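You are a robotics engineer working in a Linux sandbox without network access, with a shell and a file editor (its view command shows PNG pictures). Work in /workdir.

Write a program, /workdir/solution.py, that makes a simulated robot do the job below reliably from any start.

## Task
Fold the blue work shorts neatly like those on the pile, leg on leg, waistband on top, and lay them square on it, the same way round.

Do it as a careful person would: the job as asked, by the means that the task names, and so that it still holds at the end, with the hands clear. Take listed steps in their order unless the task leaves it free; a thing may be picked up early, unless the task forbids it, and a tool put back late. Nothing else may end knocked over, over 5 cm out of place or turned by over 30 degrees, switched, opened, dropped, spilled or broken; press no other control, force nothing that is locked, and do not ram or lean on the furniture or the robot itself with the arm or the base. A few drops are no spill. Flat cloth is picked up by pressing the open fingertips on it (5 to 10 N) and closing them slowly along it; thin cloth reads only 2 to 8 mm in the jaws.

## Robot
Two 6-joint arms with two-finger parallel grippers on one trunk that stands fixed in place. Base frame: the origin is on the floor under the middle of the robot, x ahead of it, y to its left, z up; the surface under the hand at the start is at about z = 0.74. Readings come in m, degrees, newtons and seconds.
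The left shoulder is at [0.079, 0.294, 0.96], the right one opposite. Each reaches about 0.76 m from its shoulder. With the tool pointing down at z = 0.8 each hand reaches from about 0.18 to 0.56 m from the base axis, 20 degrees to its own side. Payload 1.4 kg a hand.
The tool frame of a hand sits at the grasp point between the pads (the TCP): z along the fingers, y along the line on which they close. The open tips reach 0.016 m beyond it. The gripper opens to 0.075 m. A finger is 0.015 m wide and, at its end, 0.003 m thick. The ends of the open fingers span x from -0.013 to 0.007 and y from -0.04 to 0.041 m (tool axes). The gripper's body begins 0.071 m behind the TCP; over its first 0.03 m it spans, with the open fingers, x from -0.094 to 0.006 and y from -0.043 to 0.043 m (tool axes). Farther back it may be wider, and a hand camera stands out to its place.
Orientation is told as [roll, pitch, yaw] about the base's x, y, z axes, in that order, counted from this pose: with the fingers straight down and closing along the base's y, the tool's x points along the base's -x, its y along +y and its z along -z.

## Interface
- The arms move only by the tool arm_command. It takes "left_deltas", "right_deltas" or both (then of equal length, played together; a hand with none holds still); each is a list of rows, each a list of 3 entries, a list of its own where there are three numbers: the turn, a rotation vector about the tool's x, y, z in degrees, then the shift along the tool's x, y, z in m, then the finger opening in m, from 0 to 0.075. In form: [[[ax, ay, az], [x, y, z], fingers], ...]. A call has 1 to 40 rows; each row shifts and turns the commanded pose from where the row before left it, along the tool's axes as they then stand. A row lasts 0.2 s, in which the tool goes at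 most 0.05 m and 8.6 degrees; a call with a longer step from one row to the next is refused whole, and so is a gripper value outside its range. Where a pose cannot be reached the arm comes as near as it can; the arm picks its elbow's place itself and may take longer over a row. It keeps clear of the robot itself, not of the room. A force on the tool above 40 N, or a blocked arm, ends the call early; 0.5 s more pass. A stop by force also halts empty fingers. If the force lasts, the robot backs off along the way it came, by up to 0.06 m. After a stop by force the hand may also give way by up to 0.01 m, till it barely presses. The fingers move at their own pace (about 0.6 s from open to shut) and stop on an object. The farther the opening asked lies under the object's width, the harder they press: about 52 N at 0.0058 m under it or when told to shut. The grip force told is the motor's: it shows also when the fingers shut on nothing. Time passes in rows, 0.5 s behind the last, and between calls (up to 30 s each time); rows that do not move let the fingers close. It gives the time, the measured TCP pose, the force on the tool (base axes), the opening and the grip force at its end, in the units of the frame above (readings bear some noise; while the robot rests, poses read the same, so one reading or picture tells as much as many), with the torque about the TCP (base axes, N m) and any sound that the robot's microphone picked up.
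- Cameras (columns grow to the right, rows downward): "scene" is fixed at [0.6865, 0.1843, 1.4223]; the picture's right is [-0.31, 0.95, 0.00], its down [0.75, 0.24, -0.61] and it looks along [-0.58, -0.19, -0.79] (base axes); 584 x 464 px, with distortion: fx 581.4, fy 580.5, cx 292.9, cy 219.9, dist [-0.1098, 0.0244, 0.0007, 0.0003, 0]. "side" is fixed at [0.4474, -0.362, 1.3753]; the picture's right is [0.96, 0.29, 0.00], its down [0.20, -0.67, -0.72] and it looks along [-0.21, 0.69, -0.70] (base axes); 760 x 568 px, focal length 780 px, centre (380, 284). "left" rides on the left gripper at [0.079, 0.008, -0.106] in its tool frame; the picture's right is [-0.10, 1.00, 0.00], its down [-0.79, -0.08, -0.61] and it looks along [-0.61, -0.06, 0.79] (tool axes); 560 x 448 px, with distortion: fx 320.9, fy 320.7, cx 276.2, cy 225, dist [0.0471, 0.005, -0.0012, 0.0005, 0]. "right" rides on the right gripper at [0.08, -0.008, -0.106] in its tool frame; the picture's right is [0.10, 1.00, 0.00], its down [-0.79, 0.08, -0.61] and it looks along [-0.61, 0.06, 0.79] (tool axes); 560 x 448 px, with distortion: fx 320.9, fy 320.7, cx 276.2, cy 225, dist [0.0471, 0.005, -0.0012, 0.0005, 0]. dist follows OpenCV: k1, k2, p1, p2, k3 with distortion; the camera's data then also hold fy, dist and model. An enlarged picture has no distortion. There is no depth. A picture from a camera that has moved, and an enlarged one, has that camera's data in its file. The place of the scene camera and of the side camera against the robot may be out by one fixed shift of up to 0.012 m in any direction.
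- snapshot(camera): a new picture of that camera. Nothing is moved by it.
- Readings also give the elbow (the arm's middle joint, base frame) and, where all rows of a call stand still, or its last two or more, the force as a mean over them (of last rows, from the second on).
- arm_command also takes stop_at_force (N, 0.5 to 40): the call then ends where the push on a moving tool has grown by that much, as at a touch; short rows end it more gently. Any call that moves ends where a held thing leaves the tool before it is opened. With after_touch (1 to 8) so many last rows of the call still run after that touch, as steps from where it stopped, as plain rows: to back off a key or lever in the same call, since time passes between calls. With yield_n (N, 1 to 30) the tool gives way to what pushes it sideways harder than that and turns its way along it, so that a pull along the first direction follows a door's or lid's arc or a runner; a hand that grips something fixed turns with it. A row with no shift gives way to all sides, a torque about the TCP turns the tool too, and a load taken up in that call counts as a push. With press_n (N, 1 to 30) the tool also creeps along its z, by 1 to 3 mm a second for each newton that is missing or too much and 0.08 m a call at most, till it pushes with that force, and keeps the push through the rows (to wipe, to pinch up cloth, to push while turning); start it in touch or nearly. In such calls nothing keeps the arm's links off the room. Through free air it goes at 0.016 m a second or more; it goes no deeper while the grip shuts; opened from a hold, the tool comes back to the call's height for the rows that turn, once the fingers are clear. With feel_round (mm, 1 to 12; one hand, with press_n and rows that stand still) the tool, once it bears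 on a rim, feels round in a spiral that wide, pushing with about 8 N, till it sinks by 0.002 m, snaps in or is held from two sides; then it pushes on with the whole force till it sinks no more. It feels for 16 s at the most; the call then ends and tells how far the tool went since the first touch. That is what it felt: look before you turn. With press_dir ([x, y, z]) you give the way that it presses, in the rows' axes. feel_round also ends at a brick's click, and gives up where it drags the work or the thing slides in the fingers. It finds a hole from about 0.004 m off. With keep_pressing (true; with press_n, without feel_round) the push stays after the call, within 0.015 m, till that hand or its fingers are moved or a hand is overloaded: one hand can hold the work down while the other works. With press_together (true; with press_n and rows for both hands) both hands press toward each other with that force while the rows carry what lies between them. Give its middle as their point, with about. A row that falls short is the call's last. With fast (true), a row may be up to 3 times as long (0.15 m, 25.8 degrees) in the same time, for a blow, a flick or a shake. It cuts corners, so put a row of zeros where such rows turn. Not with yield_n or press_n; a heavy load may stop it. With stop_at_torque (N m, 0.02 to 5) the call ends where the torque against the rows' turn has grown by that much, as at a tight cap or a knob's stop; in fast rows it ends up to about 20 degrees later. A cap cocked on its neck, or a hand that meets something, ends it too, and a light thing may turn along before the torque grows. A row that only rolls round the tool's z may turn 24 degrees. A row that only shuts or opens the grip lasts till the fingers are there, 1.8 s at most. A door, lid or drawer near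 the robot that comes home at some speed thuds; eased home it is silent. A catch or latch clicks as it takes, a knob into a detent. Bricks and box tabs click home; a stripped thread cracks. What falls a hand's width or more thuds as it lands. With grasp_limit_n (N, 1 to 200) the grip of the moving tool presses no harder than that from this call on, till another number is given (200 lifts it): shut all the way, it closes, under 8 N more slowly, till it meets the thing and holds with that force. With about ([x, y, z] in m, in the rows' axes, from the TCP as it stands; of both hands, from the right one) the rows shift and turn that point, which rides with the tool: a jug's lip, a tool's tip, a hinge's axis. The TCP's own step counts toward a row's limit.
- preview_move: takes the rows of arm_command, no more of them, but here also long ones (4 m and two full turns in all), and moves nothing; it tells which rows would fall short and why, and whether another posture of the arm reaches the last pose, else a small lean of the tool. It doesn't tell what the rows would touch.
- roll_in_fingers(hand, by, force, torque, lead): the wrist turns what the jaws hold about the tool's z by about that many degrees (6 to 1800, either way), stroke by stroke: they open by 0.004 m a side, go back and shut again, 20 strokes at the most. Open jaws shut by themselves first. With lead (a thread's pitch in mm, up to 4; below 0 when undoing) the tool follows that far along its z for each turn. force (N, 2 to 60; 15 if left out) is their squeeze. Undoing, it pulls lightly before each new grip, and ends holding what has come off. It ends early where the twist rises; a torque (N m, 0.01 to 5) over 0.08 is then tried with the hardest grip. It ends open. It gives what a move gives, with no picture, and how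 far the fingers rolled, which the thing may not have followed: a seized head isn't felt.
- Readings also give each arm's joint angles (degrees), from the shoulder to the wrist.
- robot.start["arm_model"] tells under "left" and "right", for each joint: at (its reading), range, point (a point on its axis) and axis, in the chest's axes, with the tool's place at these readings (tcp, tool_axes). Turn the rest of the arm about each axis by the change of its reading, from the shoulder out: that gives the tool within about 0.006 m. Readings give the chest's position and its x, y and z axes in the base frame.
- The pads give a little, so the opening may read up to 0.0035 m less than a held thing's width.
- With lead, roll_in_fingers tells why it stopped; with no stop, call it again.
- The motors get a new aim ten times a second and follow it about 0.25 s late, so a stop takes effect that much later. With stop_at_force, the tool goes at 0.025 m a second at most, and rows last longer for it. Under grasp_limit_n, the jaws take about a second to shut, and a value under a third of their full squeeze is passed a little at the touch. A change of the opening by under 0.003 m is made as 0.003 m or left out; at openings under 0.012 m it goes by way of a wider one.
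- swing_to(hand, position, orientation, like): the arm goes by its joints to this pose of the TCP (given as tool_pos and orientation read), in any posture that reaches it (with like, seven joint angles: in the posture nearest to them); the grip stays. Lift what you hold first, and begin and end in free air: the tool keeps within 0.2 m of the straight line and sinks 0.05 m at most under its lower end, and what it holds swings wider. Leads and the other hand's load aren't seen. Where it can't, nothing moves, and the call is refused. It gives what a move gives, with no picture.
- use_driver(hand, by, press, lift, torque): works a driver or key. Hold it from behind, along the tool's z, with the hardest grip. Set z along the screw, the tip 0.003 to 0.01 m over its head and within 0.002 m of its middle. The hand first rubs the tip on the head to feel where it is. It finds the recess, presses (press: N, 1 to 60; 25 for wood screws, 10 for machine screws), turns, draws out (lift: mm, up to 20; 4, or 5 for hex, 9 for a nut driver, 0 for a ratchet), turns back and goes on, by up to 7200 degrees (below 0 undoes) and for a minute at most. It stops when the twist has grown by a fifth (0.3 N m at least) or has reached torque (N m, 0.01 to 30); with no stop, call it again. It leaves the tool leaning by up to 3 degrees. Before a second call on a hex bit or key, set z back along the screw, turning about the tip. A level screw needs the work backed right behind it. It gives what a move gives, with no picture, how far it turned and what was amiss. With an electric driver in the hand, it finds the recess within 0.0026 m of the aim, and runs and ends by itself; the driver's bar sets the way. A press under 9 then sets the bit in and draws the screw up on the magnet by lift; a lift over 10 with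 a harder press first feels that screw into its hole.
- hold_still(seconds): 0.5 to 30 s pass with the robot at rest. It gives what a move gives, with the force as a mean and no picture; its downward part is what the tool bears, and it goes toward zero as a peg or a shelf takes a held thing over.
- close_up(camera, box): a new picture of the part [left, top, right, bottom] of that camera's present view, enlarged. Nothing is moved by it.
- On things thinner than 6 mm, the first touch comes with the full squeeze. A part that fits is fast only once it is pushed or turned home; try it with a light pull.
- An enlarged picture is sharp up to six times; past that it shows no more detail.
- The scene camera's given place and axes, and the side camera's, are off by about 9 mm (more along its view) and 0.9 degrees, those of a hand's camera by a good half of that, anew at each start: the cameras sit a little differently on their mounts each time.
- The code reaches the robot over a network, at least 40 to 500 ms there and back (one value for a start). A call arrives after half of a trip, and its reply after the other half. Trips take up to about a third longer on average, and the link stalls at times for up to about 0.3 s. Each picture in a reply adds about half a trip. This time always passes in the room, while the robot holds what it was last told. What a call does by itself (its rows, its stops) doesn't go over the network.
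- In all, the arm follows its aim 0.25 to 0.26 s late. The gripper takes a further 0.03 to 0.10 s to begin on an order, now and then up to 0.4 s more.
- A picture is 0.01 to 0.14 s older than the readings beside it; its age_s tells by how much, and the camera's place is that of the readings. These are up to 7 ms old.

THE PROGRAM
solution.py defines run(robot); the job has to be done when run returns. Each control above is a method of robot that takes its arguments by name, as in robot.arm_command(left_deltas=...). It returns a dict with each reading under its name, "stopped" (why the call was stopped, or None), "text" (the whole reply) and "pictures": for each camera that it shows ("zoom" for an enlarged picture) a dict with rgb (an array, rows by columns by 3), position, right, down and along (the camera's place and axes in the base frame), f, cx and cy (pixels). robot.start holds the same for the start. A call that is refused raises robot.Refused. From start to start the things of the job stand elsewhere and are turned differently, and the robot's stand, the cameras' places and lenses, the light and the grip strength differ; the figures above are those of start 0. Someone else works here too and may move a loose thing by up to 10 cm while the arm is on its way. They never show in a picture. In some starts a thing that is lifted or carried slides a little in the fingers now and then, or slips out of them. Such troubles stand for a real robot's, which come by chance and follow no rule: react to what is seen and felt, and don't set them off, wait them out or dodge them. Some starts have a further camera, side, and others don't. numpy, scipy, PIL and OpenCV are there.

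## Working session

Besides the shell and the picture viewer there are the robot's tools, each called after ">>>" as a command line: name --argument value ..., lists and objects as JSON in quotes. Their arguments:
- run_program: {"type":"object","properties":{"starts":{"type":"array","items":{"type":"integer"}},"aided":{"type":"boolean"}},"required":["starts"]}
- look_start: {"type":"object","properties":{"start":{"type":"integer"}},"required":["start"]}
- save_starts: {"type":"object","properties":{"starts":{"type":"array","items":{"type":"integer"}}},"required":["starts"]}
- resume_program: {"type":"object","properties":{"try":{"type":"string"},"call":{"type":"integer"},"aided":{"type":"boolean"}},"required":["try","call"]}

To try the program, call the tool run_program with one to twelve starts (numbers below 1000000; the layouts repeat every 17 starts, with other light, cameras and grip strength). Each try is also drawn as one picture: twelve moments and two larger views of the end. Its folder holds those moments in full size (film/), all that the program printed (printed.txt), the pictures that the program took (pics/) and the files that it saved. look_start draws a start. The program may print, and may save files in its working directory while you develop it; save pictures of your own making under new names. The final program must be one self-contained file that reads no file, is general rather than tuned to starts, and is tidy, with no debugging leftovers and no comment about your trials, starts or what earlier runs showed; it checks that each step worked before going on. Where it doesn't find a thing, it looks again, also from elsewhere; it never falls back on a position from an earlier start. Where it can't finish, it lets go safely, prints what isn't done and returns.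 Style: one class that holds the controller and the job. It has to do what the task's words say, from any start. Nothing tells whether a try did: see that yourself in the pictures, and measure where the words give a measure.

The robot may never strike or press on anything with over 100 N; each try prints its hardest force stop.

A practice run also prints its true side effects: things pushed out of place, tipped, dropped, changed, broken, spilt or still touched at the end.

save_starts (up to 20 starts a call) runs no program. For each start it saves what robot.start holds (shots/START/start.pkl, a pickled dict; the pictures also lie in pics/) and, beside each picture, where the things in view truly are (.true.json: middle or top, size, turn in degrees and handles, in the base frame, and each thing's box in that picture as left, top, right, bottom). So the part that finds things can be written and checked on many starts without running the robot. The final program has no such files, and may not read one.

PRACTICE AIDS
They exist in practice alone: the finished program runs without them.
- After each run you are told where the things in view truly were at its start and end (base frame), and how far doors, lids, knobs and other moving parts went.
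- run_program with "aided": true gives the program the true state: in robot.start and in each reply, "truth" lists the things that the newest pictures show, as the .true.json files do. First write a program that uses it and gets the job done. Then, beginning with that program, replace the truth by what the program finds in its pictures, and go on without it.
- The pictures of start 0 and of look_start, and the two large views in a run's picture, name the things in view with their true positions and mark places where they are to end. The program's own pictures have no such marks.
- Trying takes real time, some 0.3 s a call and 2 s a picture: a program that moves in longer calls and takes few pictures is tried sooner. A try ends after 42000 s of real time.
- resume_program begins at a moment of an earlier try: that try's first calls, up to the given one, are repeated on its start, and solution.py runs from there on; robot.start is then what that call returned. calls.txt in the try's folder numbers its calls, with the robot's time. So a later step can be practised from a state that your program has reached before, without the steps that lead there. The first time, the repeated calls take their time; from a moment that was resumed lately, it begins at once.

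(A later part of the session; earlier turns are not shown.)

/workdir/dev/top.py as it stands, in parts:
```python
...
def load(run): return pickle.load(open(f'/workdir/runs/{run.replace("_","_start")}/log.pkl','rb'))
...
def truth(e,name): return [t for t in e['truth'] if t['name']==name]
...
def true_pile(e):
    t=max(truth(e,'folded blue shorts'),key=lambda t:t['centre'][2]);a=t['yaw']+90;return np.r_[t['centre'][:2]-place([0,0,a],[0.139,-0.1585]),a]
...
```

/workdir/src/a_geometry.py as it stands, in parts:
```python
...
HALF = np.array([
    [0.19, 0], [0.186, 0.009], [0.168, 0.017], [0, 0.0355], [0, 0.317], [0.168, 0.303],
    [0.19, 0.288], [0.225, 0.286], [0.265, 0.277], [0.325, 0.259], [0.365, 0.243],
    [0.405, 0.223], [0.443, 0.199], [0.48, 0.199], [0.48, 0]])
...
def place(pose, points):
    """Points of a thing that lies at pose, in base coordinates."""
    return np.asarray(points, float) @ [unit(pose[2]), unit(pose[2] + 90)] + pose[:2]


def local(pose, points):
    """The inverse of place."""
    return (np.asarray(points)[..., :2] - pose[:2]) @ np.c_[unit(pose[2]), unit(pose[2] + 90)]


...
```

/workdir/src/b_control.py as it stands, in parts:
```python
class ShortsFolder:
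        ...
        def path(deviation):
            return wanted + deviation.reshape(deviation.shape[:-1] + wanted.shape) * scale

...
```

View /workdir/tmp/a.png

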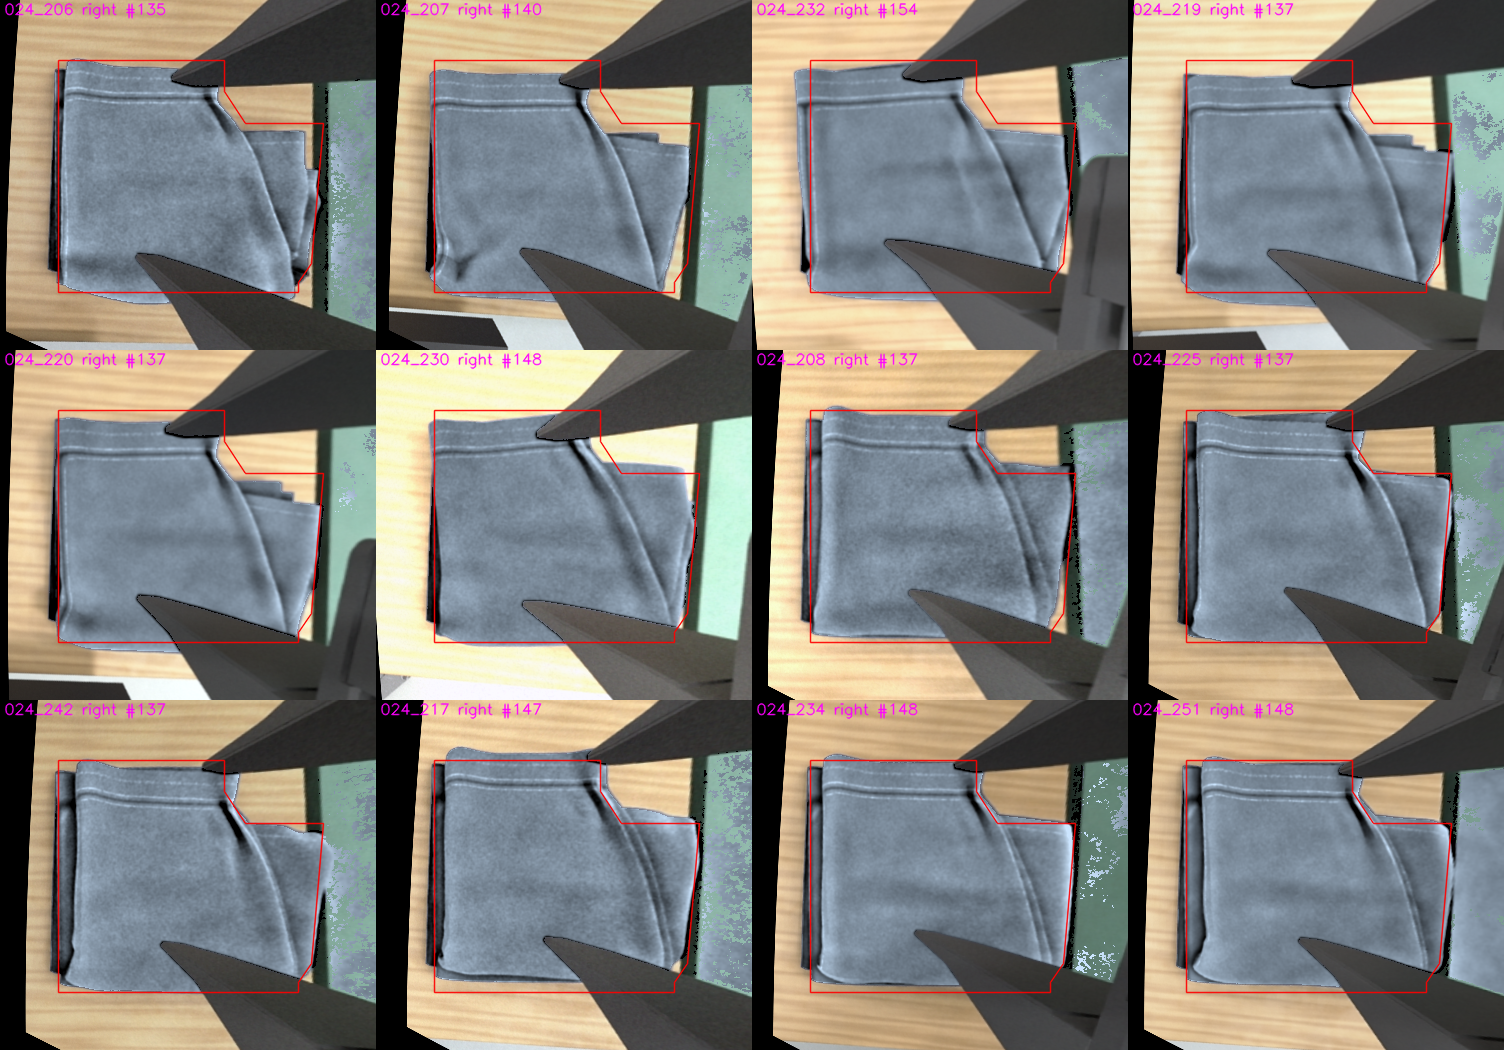

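```bash
cd /workdir; cat dev/hem.py; python3 dev/hem.py 024; python3 dev/hem.py 023;  cat runs/024_start220/log.txt | cut -c1-200
```

```text
import sys,re,glob
for b in sys.argv[1:]:
  for d in sorted(glob.glob(f'runs/{b}_start*'),key=lambda s:int(s.split('start')[1])%17):
    t=open(d+'/log.txt').read();n=int(d.split('start')[1])
    H=re.findall(r'find_halved.*true base \[(.*?)\] corners \[(.*?)\] \[(.*?)\] neck \[(.*?)\]',t)
    if len(H)<2: continue
    f=lambda s:' '.join('%4d'%round(1000*float(x)) for x in s.split())
    tk=re.findall(r'  take \[(.*?)\]',t);y=re.findall(r'gather<take .*\| r \[.*?\] \[ *(\d+)',t)
    o=re.findall(r'(?:overhang|END).*?hems \[(.*?)\] \[(.*?)\]',t)[0];sl=re.findall(r'landing.*\), (\d+)\)',t)
    print(b,'%3d L%-2d'%(n,n%17),'yaw',y[0] if y else '','ang',H[0][0].split()[2][:2],'take',f(tk[0]),'| F1',f(H[0][1]),'| sm',f(H[1][1]),'w',f(H[1][2]),'nk',f(H[1][3])[5:],'| slant',sl and sl[0],'hems',o[0],'/',o[1])
024 206 L2  yaw 76 ang 14 take   74  301 | F1   16 -252 | sm   22 -338 w  467 -200 nk  -11 | slant 18 hems  149 -326 /  197 -311
024 207 L3  yaw 75 ang 14 take   69  301 | F1   25 -243 | sm   17 -333 w  464 -203 nk  -15 | slant 10 hems  158 -317 /  180 -318
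024 242 L4  yaw 71 ang 21 take   66  296 | F1   53 -286 | sm   16 -317 w  466 -196 nk   -7 | slant 36 hems  166 -282 /  190 -331
024 225 L4  yaw 71 ang 21 take   66  296 | F1   30 -235 | sm   15 -318 w  464 -197 nk   -9 | slant 38 hems  175 -284 /  193 -321
024 208 L4  yaw 71 ang 20 take   68  294 | F1   51 -271 | sm   10 -300 w  468 -183 nk   -2 | slant 36 hems  161 -252 /  200 -289
024 230 L9  yaw 97 ang 7. take   66  302 | F1   27 -260 | sm   37 -340 w  466 -195 nk   -8 | slant 8 hems  174 -323 /  216 -316
024 232 L11 yaw 77 ang 14 take   89  302 | F1   43 -231 | sm   21 -336 w  472 -212 nk  -20 | slant 26 hems  136 -285 /  191 -318
024 234 L13 yaw 72 ang 22 take   73  292 | F1   47 -279 | sm   12 -312 w  464 -188 nk   -4 | slant 32 hems  196 -313 /  196 -333
024 217 L13 yaw 72 ang 22 take   86  290 | F1   72 -216 | sm   23 -312 w  467 -192 nk   -5 | slant 32 hems  147 -285 /  201 -330
024 251 L13 yaw 72 ang 22 take   73  293 | F1   76 -262 | sm   15 -317 w  466 -193 nk   -5 | slant 30 hems  169 -289 /  195 -337
024 219 L15 yaw 79 ang 15 take   84  299 | F1   43 -230 | sm   19 -326 w  467 -205 nk  -16 | slant 16 hems  147 -328 /  175 -328
024 220 L16 yaw 82 ang 15 take   80  295 | F1   58 -224 | sm   13 -331 w  467 -210 nk  -20 | slant 14 hems  145 -328 /  167 -330
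023 205 L1  yaw 71 ang 20 take   75  296 | F1   61 -266 | sm    7 -309 w  465 -190 nk   -4 | slant 26 hems  186 -294 /  197 -322
023 223 L2  yaw 76 ang 15 take   73  299 | F1   30 -242 | sm   20 -333 w  466 -207 nk  -15 | slant 18 hems  147 -321 /  209 -294
023 224 L3  yaw 78 ang 15 take   67  300 | F1   23 -291 | sm   11 -309 w  464 -190 nk   -5 | slant 10 hems  145 -307 /  179 -319
023 106 L4  yaw 72 ang 20 take   68  295 | F1   40 -283 | sm   10 -304 w  466 -191 nk   -4 | slant 38 hems  195 -249 /  209 -299
023 210 L6  yaw 83 ang 18 take   64  294 | F1   23 -243 | sm   10 -297 w  463 -191 nk   -4 | slant 14 hems  174 -304 /  213 -316
023 213 L9  yaw 95 ang 14 take   67  302 | F1   32 -257 | sm   29 -336 w  464 -205 nk  -14 | slant 8 hems  147 -319 /  203 -306
023 215 L11 yaw 77 ang 13 take   89  299 | F1   57 -226 | sm   21 -325 w  466 -194 nk   -7 | slant 30 hems  133 -321 /  194 -319
023 216 L12 yaw 71 ang 19 take   64  299 | F1   43 -243 | sm   21 -320 w  467 -191 nk   -5 | slant 24 hems  137 -297 /  152 -318
023 114 L12 yaw 72 ang 19 take   63  297 | F1   43 -283 | sm   17 -308 w  466 -186 nk   -3 | slant 22 hems  159 -288 /  190 -310
023 200 L13 yaw 73 ang 23 take   71  293 | F1   65 -255 | sm   15 -314 w  459 -195 nk   -9 | slant 36 hems  156 -199 /  215 -279
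023 237 L16 yaw 83 ang 14 take   83  296 | F1   27 -240 | sm   16 -339 w  462 -205 nk  -17 | slant 16 hems  143 -318 /  202 -289
023 254 L16 yaw 82 ang 15 take   82  295 | F1   21 -250 | sm   15 -343 w  465 -206 nk  -16 | slant 14 hems  142 -319 /  171 -319
variant {'RELEASE': 0.022, 'SPEED': 0.014}
#1 survey<run t=5 w=11 | l [0.309 0.28  0.931] [ 34. -27. -15.] F[ 0. -0.  2.] w0.0750 | r [ 0.339 -0.27   1.04 ] [100. -28.   5.] F[-3.  0. -3.] w0.0750 
#6 survey<run t=10 w=26 | l [0.28  0.019 0.963] [ 45. -20.   6.] F[-3.  3. -1.] w0.0750 | r [ 0.371 -0.442  0.929] [49. 14. 34.] F[-3.  4. -2.] w0.0750 
#11 survey<run t=16 w=49 | l [0.3   0.021 0.916] [-93.  18.  -0.] F[ 2. -5.  1.] w0.0750 | r [ 0.3   -0.42   1.001] [-60.   0.  12.] F[-3.  1. -2.] w0.0750 
#16 survey<run t=21 w=67 | l [0.323 0.452 0.953] [-32. -11.  20.] F[-2. -2. -2.] w0.0750 | r [ 0.321 -0.     0.93 ] [-48.  15.  10.] F[-0. -1.  0.] w0.0750 
#21 survey<run t=27 w=84 | l [0.429 0.37  1.001] [-78.   8.  24.] F[-4. -1. -2.] w0.0750 | r [ 0.369 -0.38   0.981] [48. 10. 30.] F[-3.  2. -2.] w0.0750 
    fit@25 survey<run [ 0.191 -0.008  0.066] from [ 0.2   -0.015  0.   ] seen 1.00 bare 0.00 | true base [ 0.194 -0.01   0.113] corners [0.001 0.317] [0.48  0.194] neck [ 0.481 -0.001] top 0.758
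    fit@25 find_pile<survey [ 0.195 -0.35   1.584] from [ 0.208 -0.327  0.   ] seen 0.93 bare 0.02 | [ 0.201 -0.351  2.   ]
    joints [[0.7, 0.3, -0.0, 0.4, -0.2, 2.0], [-0.5, -0.5, 0.0, 1.5, -0.6, -4.1]] mount [[-3.0, -2.4, 7.7], [0.9, 1.0, -4.8]]
#26 take<take_hem t=35 w=114 | r [0.242 0.291 0.795] [83.  0. 30.] F[-0.  0.  2.] w0.0599 
    fit@30 take<take_hem [ 0.188 -0.001 -0.624] from [ 0.191 -0.008  0.066] seen 1.00 bare 0.00 | true base [ 0.194 -0.01   0.113] corners [0.001 0.317] [0.48  0.194] neck [ 0.481 -0.001] top 0.758
#31 touch<take t=38 w=159 | r [0.241 0.296 0.753] [83.  0. 30.] F[ -2. -10.   7.] w0.0599 
#32 touch<take t=39 w=238 | r [0.242 0.296 0.753] [83.  0. 31.] F[-0. -1.  8.] w0.0599 
#33 gather<take t=42 w=395 | r [0.265 0.302 0.753] [82.  1. 33.] F[-2.  0.  9.] w0.0073 
     take [0.08  0.295] 
#34 rise<take_waist t=43 w=457 | r [0.265 0.291 0.76 ] [82.  1. 31.] F[ 4. 11. -2.] w0.0070 
#35 take_waist<fold_leg_on_leg t=45 w=527 | r [0.276 0.195 0.791] [83.  1. 38.] F[ 3.  6. -2.] w0.0070 
#36 take<take_waist t=49 w=747 | l [0.626 0.183 0.791] [-21.  -0.  28.] F[ 6. -1. -1.] w0.0451 
    fit@40 take<take_waist [ 0.185 -0.004  0.355] from [ 0.191 -0.008  0.066] seen 0.96 bare 0.00 | true base [ 0.192 -0.01   0.849] corners [0.074 0.205] [0.48  0.194] neck [ 0.478 -0.001] top 0.801
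#41 touch<take t=51 w=850 | l [0.623 0.191 0.752] [-20.  -0.  26.] F[ 3. -1.  2.] w0.0451 
#42 touch<take t=52 w=895 | l [0.623 0.191 0.744] [-20.  -0.  26.] F[ 0. -0.  2.] w0.0451 
#43 touch<take t=53 w=942 | l [0.625 0.191 0.742] [-20.  -0.  26.] F[-1.  0.  8.] w0.0451 
#44 gather<take t=55 w=1012 | l [0.623 0.174 0.742] [-20.   0.  27.] F[ 3.  2. 10.] w0.0048 
     take [0.433 0.171] 
#45 fold_leg_on_leg<run t=58 w=1091 | l [0.565 0.276 0.837] [-21.  -5.  35.] F[ 5. -0. -1.] w0.0042 | r [0.216 0.23  0.919] [86. -3. 48.] F[ 1.  0. -2.] w0.0070 
    fit@49 find_base<fold_leg_on_leg [ 0.191  0.019 15.677] from [ 0.2    0.027 15.2  ] seen 0.77 bare 0.00 | true base [ 0.196  0.017 15.243] corners [0.065 0.211] [0.46  0.154] neck [0.479 0.   ] to
#50 fold_leg_on_leg<run t=63 w=1296 | l [0.626 0.069 0.853] [-7. 10. 42.] F[-7.  3.  0.] w0.0042 | r [ 0.297 -0.067  0.927] [45. 17. 21.] F[ 3.  2. -0.] w0.0070 
    fit@54 find_base<fold_leg_on_leg [ 0.192  0.021 15.276] from [ 0.191  0.019 15.677] seen 0.43 bare 0.00 | true base [ 0.196  0.017 15.243] corners [ 0.064 -0.09 ] [ 0.458 -0.062] neck [0.479 0.   
#55 fold_leg_on_leg<run t=67 w=1453 | l [ 0.653 -0.019  0.759] [-9.  7. 49.] F[-12.   6.   3.] w0.0042 | r [ 0.333 -0.212  0.761] [17. 31.  5.] F[2. 1. 4.] w0.0070 
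    release true base [ 0.196  0.017 15.243] corners [ 0.067 -0.227] [ 0.455 -0.155] neck [ 0.479 -0.007] top 0.787
#58 let_go<fold_leg_on_leg t=74 w=1840 | l [ 0.651 -0.022  0.759] [-9.  6. 48.] F[ 2. -2. -1.] w0.0221 | r [ 0.325 -0.215  0.76 ] [16. 30.  2.] F[-0.  1.  1.] w0.0221 
#59 rise<let_go t=75 w=1906 | l [ 0.653 -0.017  0.826] [-9.  7. 50.] F[-8.  5. -1.] w0.0221 | r [ 0.323 -0.214  0.828] [15. 30.  2.] F[ 0. -0. -2.] w0.0221 
#60 find_halved<fold_leg_on_leg t=79 w=1950 | l [0.47  0.191 0.996] [-64.  11.   2.] F[ 7. -3.  4.] w0.0750 | r [ 0.305 -0.208  0.997] [15.  1. -1.] F[-3. -2. -2.] w0.0750 
    fit@64 find<find_halved [ 0.193  0.02  14.822] from [ 0.192  0.021 15.276] seen 0.87 bare 0.00 | true base [ 0.196  0.017 15.142] corners [ 0.058 -0.224] [ 0.467 -0.194] neck [ 0.479 -0.006] top 0
#65 smooth_edge<run t=85 w=1969 | l [0.419 0.046 0.776] [-66.   1.  29.] F[0. 1. 2.] w0.0750 | r [ 0.544 -0.022  0.774] [-81.   0. -17.] F[-8. -3.  0.] w0.0750 
#66 touch<smooth_edge t=87 w=2000 | l [0.419 0.04  0.751] [-65.   1.  31.] F[0. 0. 3.] w0.0750 
#67 touch<smooth_edge t=88 w=2057 | l [0.422 0.038 0.748] [-65.   1.  32.] F[-0.  0.  7.] w0.0750 
#68 touch<smooth_edge t=89 w=2113 | l [0.422 0.037 0.746] [-65.   1.  32.] F[-1.  1.  8.] w0.0750 
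#69 touch<smooth_edge t=90 w=2155 | r [ 0.544 -0.018  0.749] [-81.   0. -18.] F[6. 1. 2.] w0.0750 
#70 touch<smooth_edge t=91 w=2210 | r [ 0.543 -0.017  0.747] [-81.   0. -19.] F[7. 0. 6.] w0.0750 
#71 smooth_edge<run t=94 w=2343 | r [ 0.585 -0.186  0.747] [-91.  -0. -19.] F[10. -0. -2.] w0.0750 
#72 rise<smooth_edge t=96 w=2404 | r [ 0.586 -0.186  0.81 ] [-91.   0. -19.] F[ 9. -1. -1.] w0.0750 
#73 smooth_edge<run t=99 w=2492 | r [ 0.425 -0.091  0.773] [-78.  -0. -18.] F[0. 0. 2.] w0.0750 
#74 touch<smooth_edge t=100 w=2532 | r [ 0.427 -0.091  0.749] [-78.   0. -18.] F[-2. -1.  1.] w0.0750 
#75 touch<smooth_edge t=101 w=2581 | r [ 0.428 -0.091  0.747] [-78.   0. -18.] F[-3. -1.  2.] w0.0750 
#76 smooth_edge<run t=104 w=2692 | r [ 0.472 -0.249  0.752] [-79.   0. -18.] F[-4.  1.  2.] w0.0750 
#77 rise<smooth_edge t=105 w=2742 | r [ 0.471 -0.248  0.81 ] [-79.  -0. -18.] F[ 0.  1. -3.] w0.0750 
#78 rise<smooth_edge t=106 w=2782 | l [0.416 0.041 0.779] [-65.  -0.  31.] F[ 1.  1. -4.] w0.0750 
#79 smooth_edge<run t=109 w=2788 | l [ 0.323 -0.04   0.774] [-66.  -0.  31.] F[ 2. -1.  2.] w0.0451 | r [ 0.325 -0.18   0.773] [-75.   0. -14.] F[ 1.  0. -0.] w0.0451 
#80 touch<smooth_edge t=110 w=2803 | l [ 0.323 -0.038  0.75 ] [-66.   0.  31.] F[1. 1. 2.] w0.0451 
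#81 touch<smooth_edge t=111 w=2850 | l [ 0.324 -0.041  0.747] [-66.   0.  32.] F[-3.  4. 11.] w0.0451 
#82 touch<smooth_edge t=112 w=2899 | l [ 0.324 -0.041  0.748] [-66.   0.  32.] F[-1.  3.  7.] w0.0451 
#83 touch<smooth_edge t=113 w=2939 | r [ 0.324 -0.179  0.749] [-75.  -0. -14.] F[-1. -1.  2.] w0.0451 
#84 touch<smooth_edge t=115 w=2987 | r [ 0.324 -0.179  0.747] [-75.  -0. -14.] F[-1. -1.  2.] w0.0451 
#85 smooth_edge<run t=117 w=3102 | r [ 0.306 -0.307  0.754] [-76.   0. -14.] F[-2.  2.  1.] w0.0451 
#86 rise<smooth_edge t=118 w=3165 | r [ 0.304 -0.307  0.812] [-76.   0. -14.] F[ 1.  1. -2.] w0.0451 
#87 rise<smooth_edge t=120 w=3204 | l [ 0.323 -0.039  0.803] [-66.   0.  31.] F[ 1. -0. -2.] w0.0451 
#88 find_halved<smooth_edge t=125 w=3215 | l [0.472 0.189 0.997] [-64.  12.   3.] F[-6.  3. -4.] w0.0750 | r [ 0.303 -0.208  0.995] [14.  1. -0.] F[-1. -1. -3.] w0.0750 
    fit@92 find<find_halved [ 0.196  0.014 14.522] from [ 0.193  0.02  14.822] seen 0.98 bare 0.00 | true base [ 0.196  0.017 15.142] corners [ 0.013 -0.331] [ 0.467 -0.21 ] neck [ 0.477 -0.02 ] top 0
#93 look_at_pile<fold_onto_pile t=131 w=3234 | r [ 0.326 -0.404  0.998] [-94.   5. -13.] F[ 1. -1.  2.] w0.0750 
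    fit@97 find<fold_onto_pile [ 0.201 -0.341  0.084] from [ 0.195 -0.35   1.584] seen 0.83 bare 0.01 | [ 0.201 -0.351  2.   ]
#98 take_across<fold_onto_pile t=136 w=3248 | l [0.409 0.043 0.786] [-75.   0.  34.] F[0. 0. 2.] w0.0750 | r [ 0.469 -0.19   0.789] [-76.   0.  -0.] F[-5. -1.  1.] w0.0750 
    fit@102 take_across<fold_onto_pile [ 0.196  0.019 13.919] from [ 0.196  0.014 14.522] seen 0.75 bare 0.00 | true base [ 0.196  0.017 15.142] corners [ 0.013 -0.331] [ 0.467 -0.21 ] neck [ 0.477 -0
#103 touch<take_across t=138 w=3273 | l [0.407 0.04  0.754] [-76.  -0.  35.] F[0. 2. 2.] w0.0750 
#104 touch<take_across t=140 w=3324 | l [0.409 0.037 0.747] [-76.   0.  36.] F[-1.  1.  8.] w0.0750 
#105 touch<take_across t=141 w=3378 | l [0.411 0.036 0.746] [-76.   1.  36.] F[-4.  2.  9.] w0.0750 
#106 touch<take_across t=142 w=3485 | r [ 0.467 -0.189  0.753] [-76.  -0.  -0.] F[ 2. -1.  0.] w0.0750 
#107 touch<take_across t=143 w=3583 | r [ 0.467 -0.189  0.745] [-76.  -0.  -0.] F[-1. -1.  1.] w0.0750 
#108 touch<take_across t=144 w=3670 | r [ 0.467 -0.189  0.743] [-76.  -0.  -0.] F[-4. -2. 10.] w0.0750 
#109 gather<take_across t=149 w=3865 | r [ 0.467 -0.184  0.743] [-75.   0.  -2.] F[-2. -1.  9.] w0.0081 
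#110 gather<take_across t=157 w=4254 | l [0.423 0.029 0.746] [-76.   3.  38.] F[ 2.  1. 11.] w0.0087 
     take_across [[ 0.214 -0.032] [ 0.211 -0.264]] 
    fit@114 fold_onto_pile<run [ 0.202 -0.342  0.078] from [ 0.201 -0.341  0.084] seen 0.29 bare 0.00 | [ 0.201 -0.351  2.   ]
     landing (array([ 0.201, -0.341,  0.084]), 14) [ 0.201 -0.341  0.084]
#115 fold_onto_pile<run t=161 w=4407 | l [0.414 0.029 0.871] [-75.   1.  46.] F[ 0. -1. -3.] w0.0078 | r [ 0.469 -0.197  0.877] [-77.  14.   5.] F[-3.  1. -2.] w0.0081 
#116 fold_onto_pile<run t=165 w=4565 | l [ 0.498 -0.314  1.053] [-66.   1.  88.] F[-6.  6. -1.] w0.0070 | r [ 0.549 -0.525  1.117] [-76.  33.  33.] F[-6.  5. -6.] w0.0081 
#117 make_good<fold_onto_pile t=166 w=4608 | l [ 0.499 -0.316  1.057] [-66.   1.  90.] F[-5.  7. -1.] w0.0070 | r [ 0.554 -0.531  1.112] [-76.  33.  32.] F[-7.  5. -5.] w0.0081 
#118 fold_onto_pile<run t=170 w=4821 | l [ 0.352 -0.362  0.906] [-76.  10.  69.] F[1. 1. 2.] w0.0070 | r [ 0.408 -0.58   0.95 ] [-77.  34.  22.] F[ 4. -2.  0.] w0.0081 
#119 fold_onto_pile<run t=175 w=5078 | l [ 0.241 -0.381  0.803] [-100.   11.   53.] F[-4.  6.  2.] w0.0070 | r [ 0.242 -0.613  0.797] [-90.  48.   5.] F[0. 3. 3.] w0.0073 
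#120 make_good<fold_onto_pile t=176 w=5143 | l [ 0.235 -0.378  0.801] [-101.   10.   52.] F[-1.  5.  1.] w0.0070 | r [ 0.231 -0.61   0.793] [-89.  46.   5.] F[1. 4. 2.] w0.0073 
    release hems [ 145 -328] [ 166 -330] waist [ 263 -187] [ 263 -196] neck [266  -7] box [32 -2] [  10 -298] [ 166 -330] [265  -4] top 0.820
#123 let_go<fold_onto_pile t=178 w=5238 | l [ 0.23  -0.369  0.79 ] [-102.    8.   50.] F[-1.  3.  1.] w0.0605 
#124 rise<let_go t=179 w=5287 | l [ 0.232 -0.361  0.855] [-102.    8.   51.] F[  4. -12.  -1.] w0.0605 
    release hems [ 145 -328] [ 166 -330] waist [ 263 -187] [ 263 -198] neck [267  -8] box [17 -2] [   9 -298] [ 166 -330] [266  -4] top 0.814
#127 let_go<fold_onto_pile t=181 w=5360 | r [ 0.23  -0.61   0.792] [-89.  46.   6.] F[ 0. -2. -1.] w0.0599 
#128 rise<let_go t=182 w=5413 | r [ 0.232 -0.61   0.86 ] [-89.  46.   6.] F[ 0.  0. -3.] w0.0599 
#129 fold_onto_pile<run t=187 w=5445 | l [0.43  0.365 1.002] [-78.   8.  24.] F[-4. -2. -3.] w0.0750 
#130 pat<fold_onto_pile t=191 w=5453 | r [ 0.229 -0.61   0.824] [-90.   0.  -0.] F[-1.  2.  1.] w0.0148 
#131 touch<pat t=192 w=5479 | r [ 0.23  -0.611  0.792] [-90.  -0.  -0.] F[-2.  1.  2.] w0.0148 
#132 touch<pat t=194 w=5521 | r [ 0.23  -0.611  0.785] [-90.  -0.  -0.] F[-0. -2.  1.] w0.0148 
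#133 touch<pat t=195 w=5573 | r [ 0.23  -0.611  0.779] [-90.  -0.  -0.] F[-0. -0.  6.] w0.0151 
#134 touch<pat t=196 w=5621 | r [ 0.23  -0.61   0.779] [-90.  -0.  -0.] F[ 1. -2.  8.] w0.0151 
#135 rise<pat t=197 w=5664 | r [ 0.23  -0.61   0.851] [-90.  -0.  -0.] F[ 0. -1. -2.] w0.0148 
#136 look_at_pile<square_up t=200 w=5670 | r [ 0.333 -0.397  0.998] [-96.   5. -14.] F[-1.  1. -2.] w0.0750 
    overhang [ 3.  1.  8. 12.] hems [ 145 -328] [ 167 -330] waist [ 263 -187] [ 263 -199] neck [267  -8] box [16 -3] [ -13 -291] [ 167 -330] [266  -4] top 0.808
END hems [ 145 -328] [ 167 -330] waist [ 263 -187] [ 263 -199] neck [267  -8] box [16 -3] [ -13 -291] [ 167 -330] [266  -4] top 0.808
```

```bash
cd /workdir; ls dev; cat dev/build.py; cat dev/spy.py | head -120
```

```text
build.py
calib_an.py
cam.py
col.py
col2.py
core.py
crop.py
ctl.py
ctl2.py
dry.sh
e1.py
e2.py
e20.py
e21.py
e22.py
e23.py
e3.py
e4.py
e5.py
e6.py
e7.py
e8.py
ed.py
fake.py
fake2.py
fake3.py
fitc.py
fitc2.py
fitc3.py
hem.py
kin.py
kin2.py
laydat.py
lib0.py
lib1.py
lp.py
masks.py
mk.py
mont.py
orth.py
plans.py
plans2.py
resurvey.py
spy.py
src_015
src_016
src_017
src_019
src_023
stage.py
starts.py
top.py
towdat.py
v1.py
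v2.py
v3.py
v4.py
vis1.py
vis2.py
import pickle,numpy as np,glob
def fp(st): return tuple(float(x) for x in np.round(st['pictures']['scene']['position'],4))+(round(float(st['pictures']['scene']['rgb'].mean()),1),)
def source(): return ''.join(open(f).read() for f in sorted(glob.glob('/workdir/src/*.py')))
def build(V={},watch=(),extra=''):
    VARS={fp(pickle.load(open(f'/workdir/shots/{n}/start.pkl','rb'))):v for n,v in V.items()}
    open('/workdir/solution.py','w').write(source()+open('/workdir/dev/spy.py').read()+extra+f'VARS={VARS}\nWATCH={list(watch)}\n')
def final(): open('/workdir/solution.py','w').write(source())


# ---- development wrapper
import pickle, sys, time
np.set_printoptions(suppress=True, precision=3, linewidth=200)
SKIP = {'arm_command', 'snapshot', 'fit', 'plan', 'plan_hands', '<lambda>', 'send', 'play', 'travel', 'press', 'look', 'call', '<listcomp>', '<genexpr>', 'inner', 'look_at', 'after', 'snap', 'persist'}
def where(n=2):
    f = sys._getframe(1); out = []
    while f and len(out) < n:
        if f.f_code.co_name not in SKIP: out.append(f.f_code.co_name)
        f = f.f_back
    return '<'.join(out)
class Spy:
    def __init__(s, robot):
        s.r = robot; s.start = robot.start; s.Refused = robot.Refused; s.n = 0; s.log = []; s.f = open('log.txt', 'w'); s.t0 = time.time(); s.truth = {}
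        s.note(robot.start)
    def note(s, o):
        for i, t in enumerate(o.get('truth') or []): s.truth[t['name'] + ('_top' if 'folded' in t['name'] and t['centre'][2] > 0.757 else '')] = t
    def say(s, *a): print(*a, file=s.f, flush=True)
    def arm_command(s, **kw):
        o = s.r.arm_command(**kw); s.n += 1; s.c.last = o; S = s.c.now()
        s.say('#%d %s t=%.0f w=%.0f' % (s.n, where(), o['time_s'], time.time() - s.t0), *['| %s %s %s F%s w%.4f' % (h[0], S[k, :3], S[k, 3:].round(0), np.round(o[h + '_wrist_force']), o[h + '_grip_width']) for k, h in enumerate(HANDS) if h + '_deltas' in kw], o['stopped'] or '')
        for l in o['text'].split('\n'):
            if 'of reach' in l or 'sound' in l: s.say('    !', l[:250])
        return o
    def snapshot(s, camera):
        o = s.r.snapshot(camera=camera); s.n += 1; s.note(o)
        s.log.append(dict(n=s.n, cam=camera, tag=where(), pic=o['pictures'][camera], read={k: v for k, v in s.c.last.items() if k != 'pictures'}, truth=list(s.truth.values()), bias=s.c.bias.copy(), mount=s.c.mount.copy(), pile=s.c.pile))
        if 'survey' in s.log[-1]['tag']: s.log[-1]['truth'] = list(s.truth.values())
        s.log[-1]['gains'] = dict(s.c.gains)
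        return o
    def shorts(s):
        t = s.truth.get('blue work shorts')
        if not t: return ''
        K = np.array(t['own_corners']); a = heading(K[2, :2] - K[1, :2]) - heading(np.array([0.48, 0.118])); b = np.r_[K[1, :2] - place([0, 0, a], [0, -0.317]), a]
        return 'true base %s corners %s neck %s top %.3f' % (b, ' '.join(str(local(b, k)) for k in K[[0, 3]]), local(b, t['neck']), t['top_z'])
    def pile(s):
        t = s.truth.get('folded blue shorts_top')
        if t: a = t['yaw'] + 90; return np.r_[t['centre'][:2] - place([0, 0, a], [0.139, -0.1585]), a]
    def packet(s):
        t, p = s.truth.get('blue work shorts'), s.pile()
        if t and p is not None: return 'hems %s waist %s neck %s box %s top %.3f' % tuple([' '.join(str(np.round(1000 * local(p, k)).astype(int)) for k in K) for K in (t['own_corners'][:2], t['own_corners'][2:], [t['neck']], t['corners'])] + [t['top_z']])
_fit, _overhang = fit, overhang
def run(robot):
    global fit
    spy = Spy(robot); c = spy.c = ShortsFolder(spy)
    if type(robot).__name__ == 'Fake': robot.attach(c)
    st = robot.start; key = tuple(np.round(st['pictures']['scene']['position'], 4)) + (st['pictures']['scene']['rgb'].mean(),)
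    V = VARS[min(VARS, key=lambda k: np.abs(np.array(k) - key).sum())] if VARS else {}
    spy.say('variant', V); vars(c).update(V); LAY[:2, 1] = V.get('D', LAY[0, 1])
    def fit(views, outline, pose, *a, **kw):
        r = _fit(views, outline, pose, *a, **kw)
        spy.say('    fit@%d %s' % (spy.n, where()), r.pose, 'from', np.array(pose), 'seen %.2f bare %.2f |' % (r.seen, r.bare), spy.pile() if outline is FOLDED else spy.shorts()); return r
    def watch(name, cams=()):
        f = getattr(c, name)
        def inner(*a, **kw):
            if cams and name == 'let_go': c.look(*cams); spy.say('    release', spy.shorts() if len(a[0]) == 2 else spy.packet())
            r = f(*a, **kw)
            if name in ('take', 'take_across', 'landing'): spy.say('    ', name, str(r).replace(chr(10), ''), c.pile if name == 'landing' else '')
            if name == 'survey': spy.say('    joints', np.degrees(c.bias[:24].reshape(2, 12)[:, :6] * JOINT_SIGMA).round(1).tolist(), 'mount', (1000 * c.mount).round(1).tolist())
            if cams and name != 'let_go': c.look(*cams)
            return r
        setattr(c, name, inner)
    for name in ('take', 'take_across', 'landing', 'survey'): watch(name)
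    for name, cams in WATCH: watch(name, cams)
    _plan = c.plan
    def plan(wanted, weights, *a, **kw):
        S = _plan(wanted, weights, *a, **kw); M = c.clearances(S, kw.get('headroom', 0.015))
        if M.min() < 0.011: spy.say('    tight', where(3), [int(i) for i in np.unravel_index(M.argmin(), M.shape)], '%.3f' % M.min())
        return S
    c.plan = plan
    global overhang
    def overhang(view, pose):
        r = _overhang(view, pose); spy.say('    overhang', (1000 * r).round(), spy.packet()); return r
    try:
        c.run()
        if 'after' in globals(): after(c, spy)
    except Exception:
        import traceback; spy.say(traceback.format_exc()); print('EXC', traceback.format_exc()[-200:])
    finally:
        spy.log[0]['first'] = dict(robot.start, pictures=list(robot.start['pictures'])); pickle.dump(spy.log, open('log.pkl', 'wb')); spy.say('END', spy.packet()); print(V, 't=%.0f' % c.last['time_s'], spy.packet()); fit = _fit
```

View /workdir/runs/024_start220/film.png

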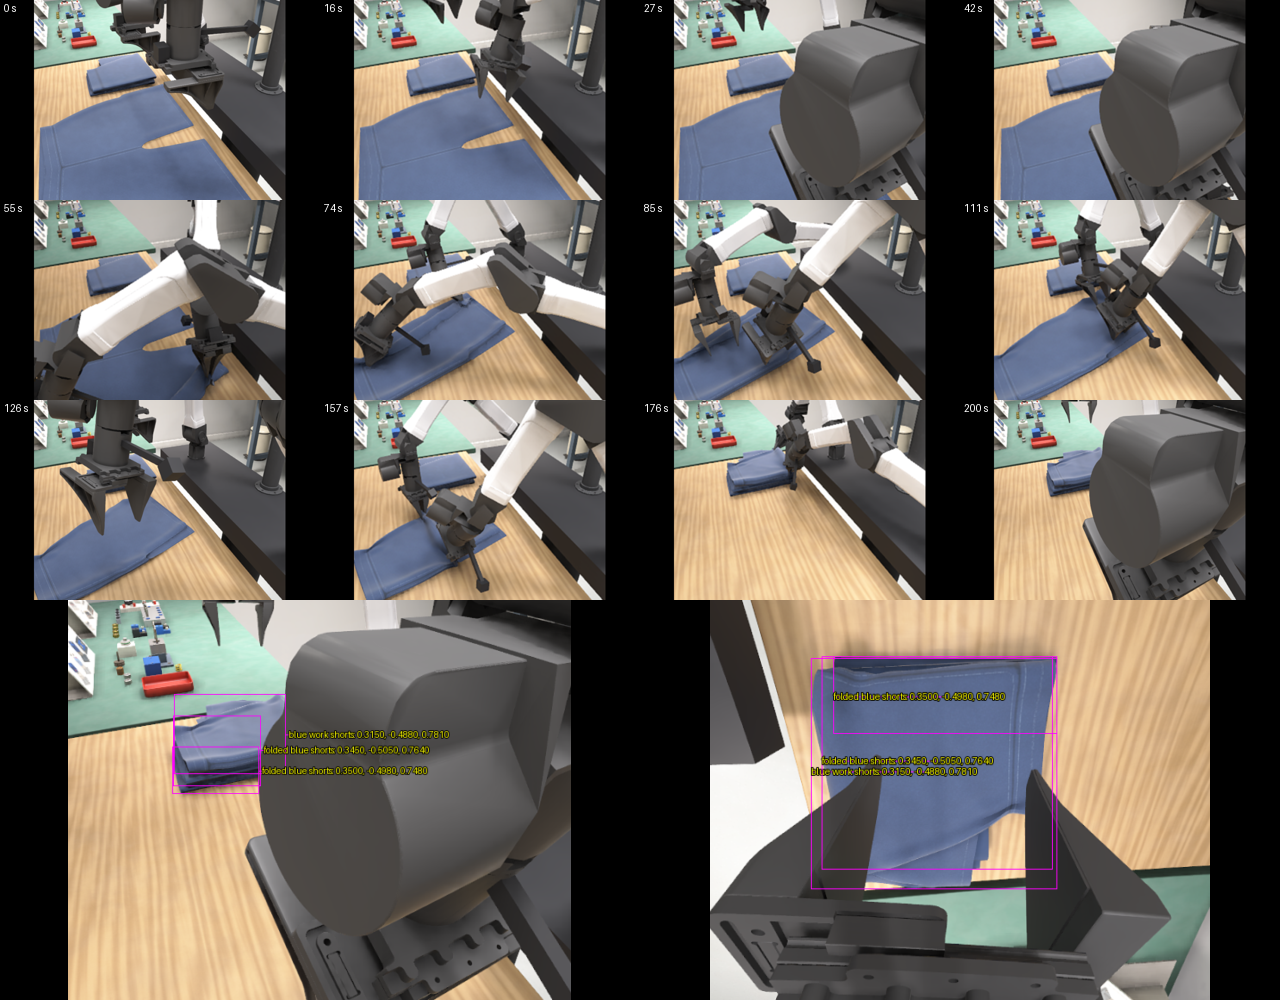

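```bash
cd /workdir; python3 - <<'E'
import pickle
L=pickle.load(open('runs/024_start220/log.pkl','rb'))
for t in L[-1]['truth']:
    if 'shorts' in t['name']: print(t)
print(L[-1]['tag'],L[-1]['cam'])
E
ls runs/024_start220 runs/024_start220/film; cat dev/top.py
```

```text
{'name': 'blue work shorts', 'centre': [0.315, -0.488, 0.781], 'corners': [[0.217, -0.354, 0.801], [0.198, -0.643, 0.787], [0.379, -0.675, 0.776], [0.467, -0.346, 0.786]], 'top_z': 0.808, 'own_corners': [[0.357, -0.674, 0.765], [0.379, -0.675, 0.776], [0.47, -0.529, 0.775], [0.47, -0.541, 0.797]], 'lies_open': 0.32, 'neck': [0.468, -0.35, 0.794]}
{'name': 'folded blue shorts', 'centre': [0.345, -0.505, 0.764], 'size': [0.317, 0.278, 0.016], 'yaw': -88.0, 'tilt': 0, 'foot_top_z': [0.756, 0.772]}
{'name': 'folded blue shorts', 'centre': [0.35, -0.498, 0.748], 'size': [0.317, 0.278, 0.016], 'yaw': -91.0, 'tilt': 0, 'foot_top_z': [0.74, 0.756]}
square_up<run right
runs/024_start220:
calls.txt
film
film.png
log.pkl
log.txt
pics
printed.txt
solution.py

runs/024_start220/film:
00_0s.png
01_16s.png
02_27s.png
03_42s.png
04_55s.png
05_74s.png
06_85s.png
07_111s.png
08_126s.png
09_157s.png
10_176s.png
11_200s.png
"""calibrated top-down pictures from log.pkl"""
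import sys,pickle
sys.path.insert(0,'/workdir/dev');import build
exec(build.source())
class R: pass
def load(run): return pickle.load(open(f'/workdir/runs/{run.replace("_","_start")}/log.pkl','rb'))
_A={}
def ctl(run,e):
    r=R();n=run.split('_')[1]
    r.start=pickle.load(open(f'/workdir/shots/{n}/start.pkl','rb')) if 'first' not in e else e['first']
    c=ShortsFolder(r);c.last=e['read'];c.bias=e['bias'];c.mount=e['mount'];c.pile=e['pile'];return c
def vw(run,e):
    v=ctl(run,e).view(e['cam'],e['pic']);v.rgb=np.clip(e['pic']['rgb']*e.get('gains',{}).get(e['cam'],1),0,255).astype(np.uint8);return v
def ortho(v,pose,box,res,z):
    us=np.arange(box[1],box[0],-res);vs=np.arange(box[3],box[2],-res)
    G=np.stack(np.meshgrid(us,vs,indexing='ij'),-1).reshape(-1,2)
    P=project(v,np.c_[place(pose,G),np.full(len(G),z)]).reshape(len(us),len(vs),2).astype(np.float32)
    return cv2.remap(v.rgb,P[...,0],P[...,1],cv2.INTER_LINEAR)
def draw(im,pts,box,res,col=(255,0,0)):
    p=np.c_[(box[3]-pts[:,1])/res,(box[1]-pts[:,0])/res]
    cv2.polylines(im,[np.round(p).astype(np.int32)],True,col,1,cv2.LINE_AA)
def truth(e,name): return [t for t in e['truth'] if t['name']==name]
def true_base(e):
    t=truth(e,'blue work shorts')[0];K=np.array(t['own_corners']); a = heading(K[2, :2] - K[1, :2]) - heading(np.array([0.48, 0.118])); return np.r_[K[1, :2] - place([0, 0, a], [0, -0.317]), a]
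def true_pile(e):
    t=max(truth(e,'folded blue shorts'),key=lambda t:t['centre'][2]);a=t['yaw']+90;return np.r_[t['centre'][:2]-place([0,0,a],[0.139,-0.1585]),a]
def boost(im):
    f=im.astype(np.float32);b=(f[...,2]-f[...,0])/(f[...,2]+f[...,0]+10)>0.085
    if b.sum()<100: return im
    g=f.mean(2);m=cv2.GaussianBlur(g*b,(0,0),25)/(cv2.GaussianBlur(b.astype(np.float32),(0,0),25)+1e-3)
    o=f.copy();o[b]=np.clip(150+(cv2.GaussianBlur(g,(0,0),0.7)/(m+1)-1)[b,None]*450,0,255)*[0.8,0.9,1];return o.astype(np.uint8)
def sheet(ims,cols,out='/workdir/tmp/a.png'):
    while len(ims)%cols: ims.append(ims[0]*0)
    cv2.imwrite(out,np.vstack([np.hstack(ims[i:i+cols]) for i in range(0,len(ims),cols)])[...,::-1])
def tile(run,e,kind,res=0.0015):
    v=vw(run,e)
    if kind=='h': pose,box,z,out=true_base(e),(-0.05,0.53,-0.37,0.06),0.746,HALVED
    else: pose,box,z,out=true_pile(e),(-0.07,0.35,-0.38,0.07),0.787,FOLDED
    im=np.ascontiguousarray(boost(ortho(v,pose,box,res,z)));draw(im,out,box,res)
    cv2.putText(im,f"{run} {e['cam']} #{e['n']}",(4,14),0,0.5,(255,0,255),1,cv2.LINE_AA);return im
if __name__=='__main__':
    kind,res,cols,batch,starts=sys.argv[1:6];ims=[]
    for s in starts.split(','):
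        run=batch+'_'+s;L=load(run)
        for a in sys.argv[6:]:
            tag,cam,k=a.split(':');E=[e for e in L if tag in e['tag'] and e['cam']==cam]
            try: ims.append(tile(run,E[int(k)],kind,float(res)))
            except IndexError: ims.append(tile(run,L[-1],kind,float(res))*0)
    sheet(ims,int(cols))
```

```bash
cd /workdir; cat > dev/fin.py <<'E'
"""final state table: centre offset and extents in the pile frame"""
import sys,glob,re
sys.path.insert(0,'/workdir/dev')
from top import *
from matplotlib.path import Path
E
python3 -c "import matplotlib" 2>&1 | tail -1
cat > dev/fin.py <<'E'
"""final state table: centre offset and extents in the pile frame"""
import sys,glob,re
sys.path.insert(0,'/workdir/dev')
from top import *
m=cv2.fillPoly(np.zeros((400,600),np.uint8),[np.round(HALF*1000).astype(np.int32)],1);y,x=np.nonzero(m)
ideal=np.array([np.abs(x-202).mean(),-y.mean()]);print('ideal centre',ideal.round())
for b in sys.argv[1:]:
  for d in sorted(glob.glob(f'/workdir/runs/{b}_start*'),key=lambda s:int(s.split('start')[1])%17):
    n=int(d.split('start')[1]);L=load(f'{b}_{n}');E=[e for e in L if 'square_up' in e['tag']]
    if not E: continue
    e=E[-1];t=truth(e,'blue work shorts')[0];p=true_pile(e);txt=open(d+'/log.txt').read()
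    K=1000*local(p,np.array(t['corners']+t['own_corners']+[t['neck']]))
    la=re.findall(r'landing \(array\(\[(.*?)\]\), (\d+)\) \[(.*?)\]',txt)[-1];f=lambda s:np.array(s.split(),float)
    err=f(la[2]);tow=1000*np.linalg.norm(f(la[0])[:2]-err[:2]);mid=1000*(local(p,place(err,[0.139,-0.158]))-[0.139,-0.158])
    oh=re.findall(r'overhang \[(.*?)\]',txt)[-1]
    print(b,'%3d L%-2d'%(n,n%17),'sl %2s tow %3.0f'%(la[1],tow),'pileerr %3.0f %3.0f %4.1f'%(*mid,err[2]-p[2]),'| c %3.0f %3.0f'%tuple(1000*local(p,t['centre'])-ideal),'| near %3.0f far %3.0f left %3.0f right %3.0f'%(K[:,0].min(),K[:,0].max()-278,K[:,1].max(),K[:,1].min()+317),'neck %3.0f %3.0f'%(K[-1,0]-278,K[-1,1]),'hem %3.0f'%(K[4:6,0].max()-202),'top %2.0f'%(1000*t['top_z']-772),'oh',oh)
E
OMP_NUM_THREADS=1 python3 dev/fin.py 019 023 024
```

```text
ModuleNotFoundError: No module named 'matplotlib'
ideal centre [ 116. -143.]Traceback (most recent call last):
  File "/workdir/dev/fin.py", line 14, in <module>
    err=f(la[2]);tow=1000*np.linalg.norm(f(la[0])[:2]-err[:2]);mid=1000*(local(p,place(err,[0.139,-0.158]))-[0.139,-0.158])
                                         ~^^^^^^^
  File "/workdir/dev/fin.py", line 13, in <lambda>
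    la=re.findall(r'landing \(array\(\[(.*?)\]\), (\d+)\) \[(.*?)\]',txt)[-1];f=lambda s:np.array(s.split(),float)
                                                                                         ~~~~~~~~^^^^^^^^^^^^^^^^^
ValueError: could not convert string to float: '0.279,'
```

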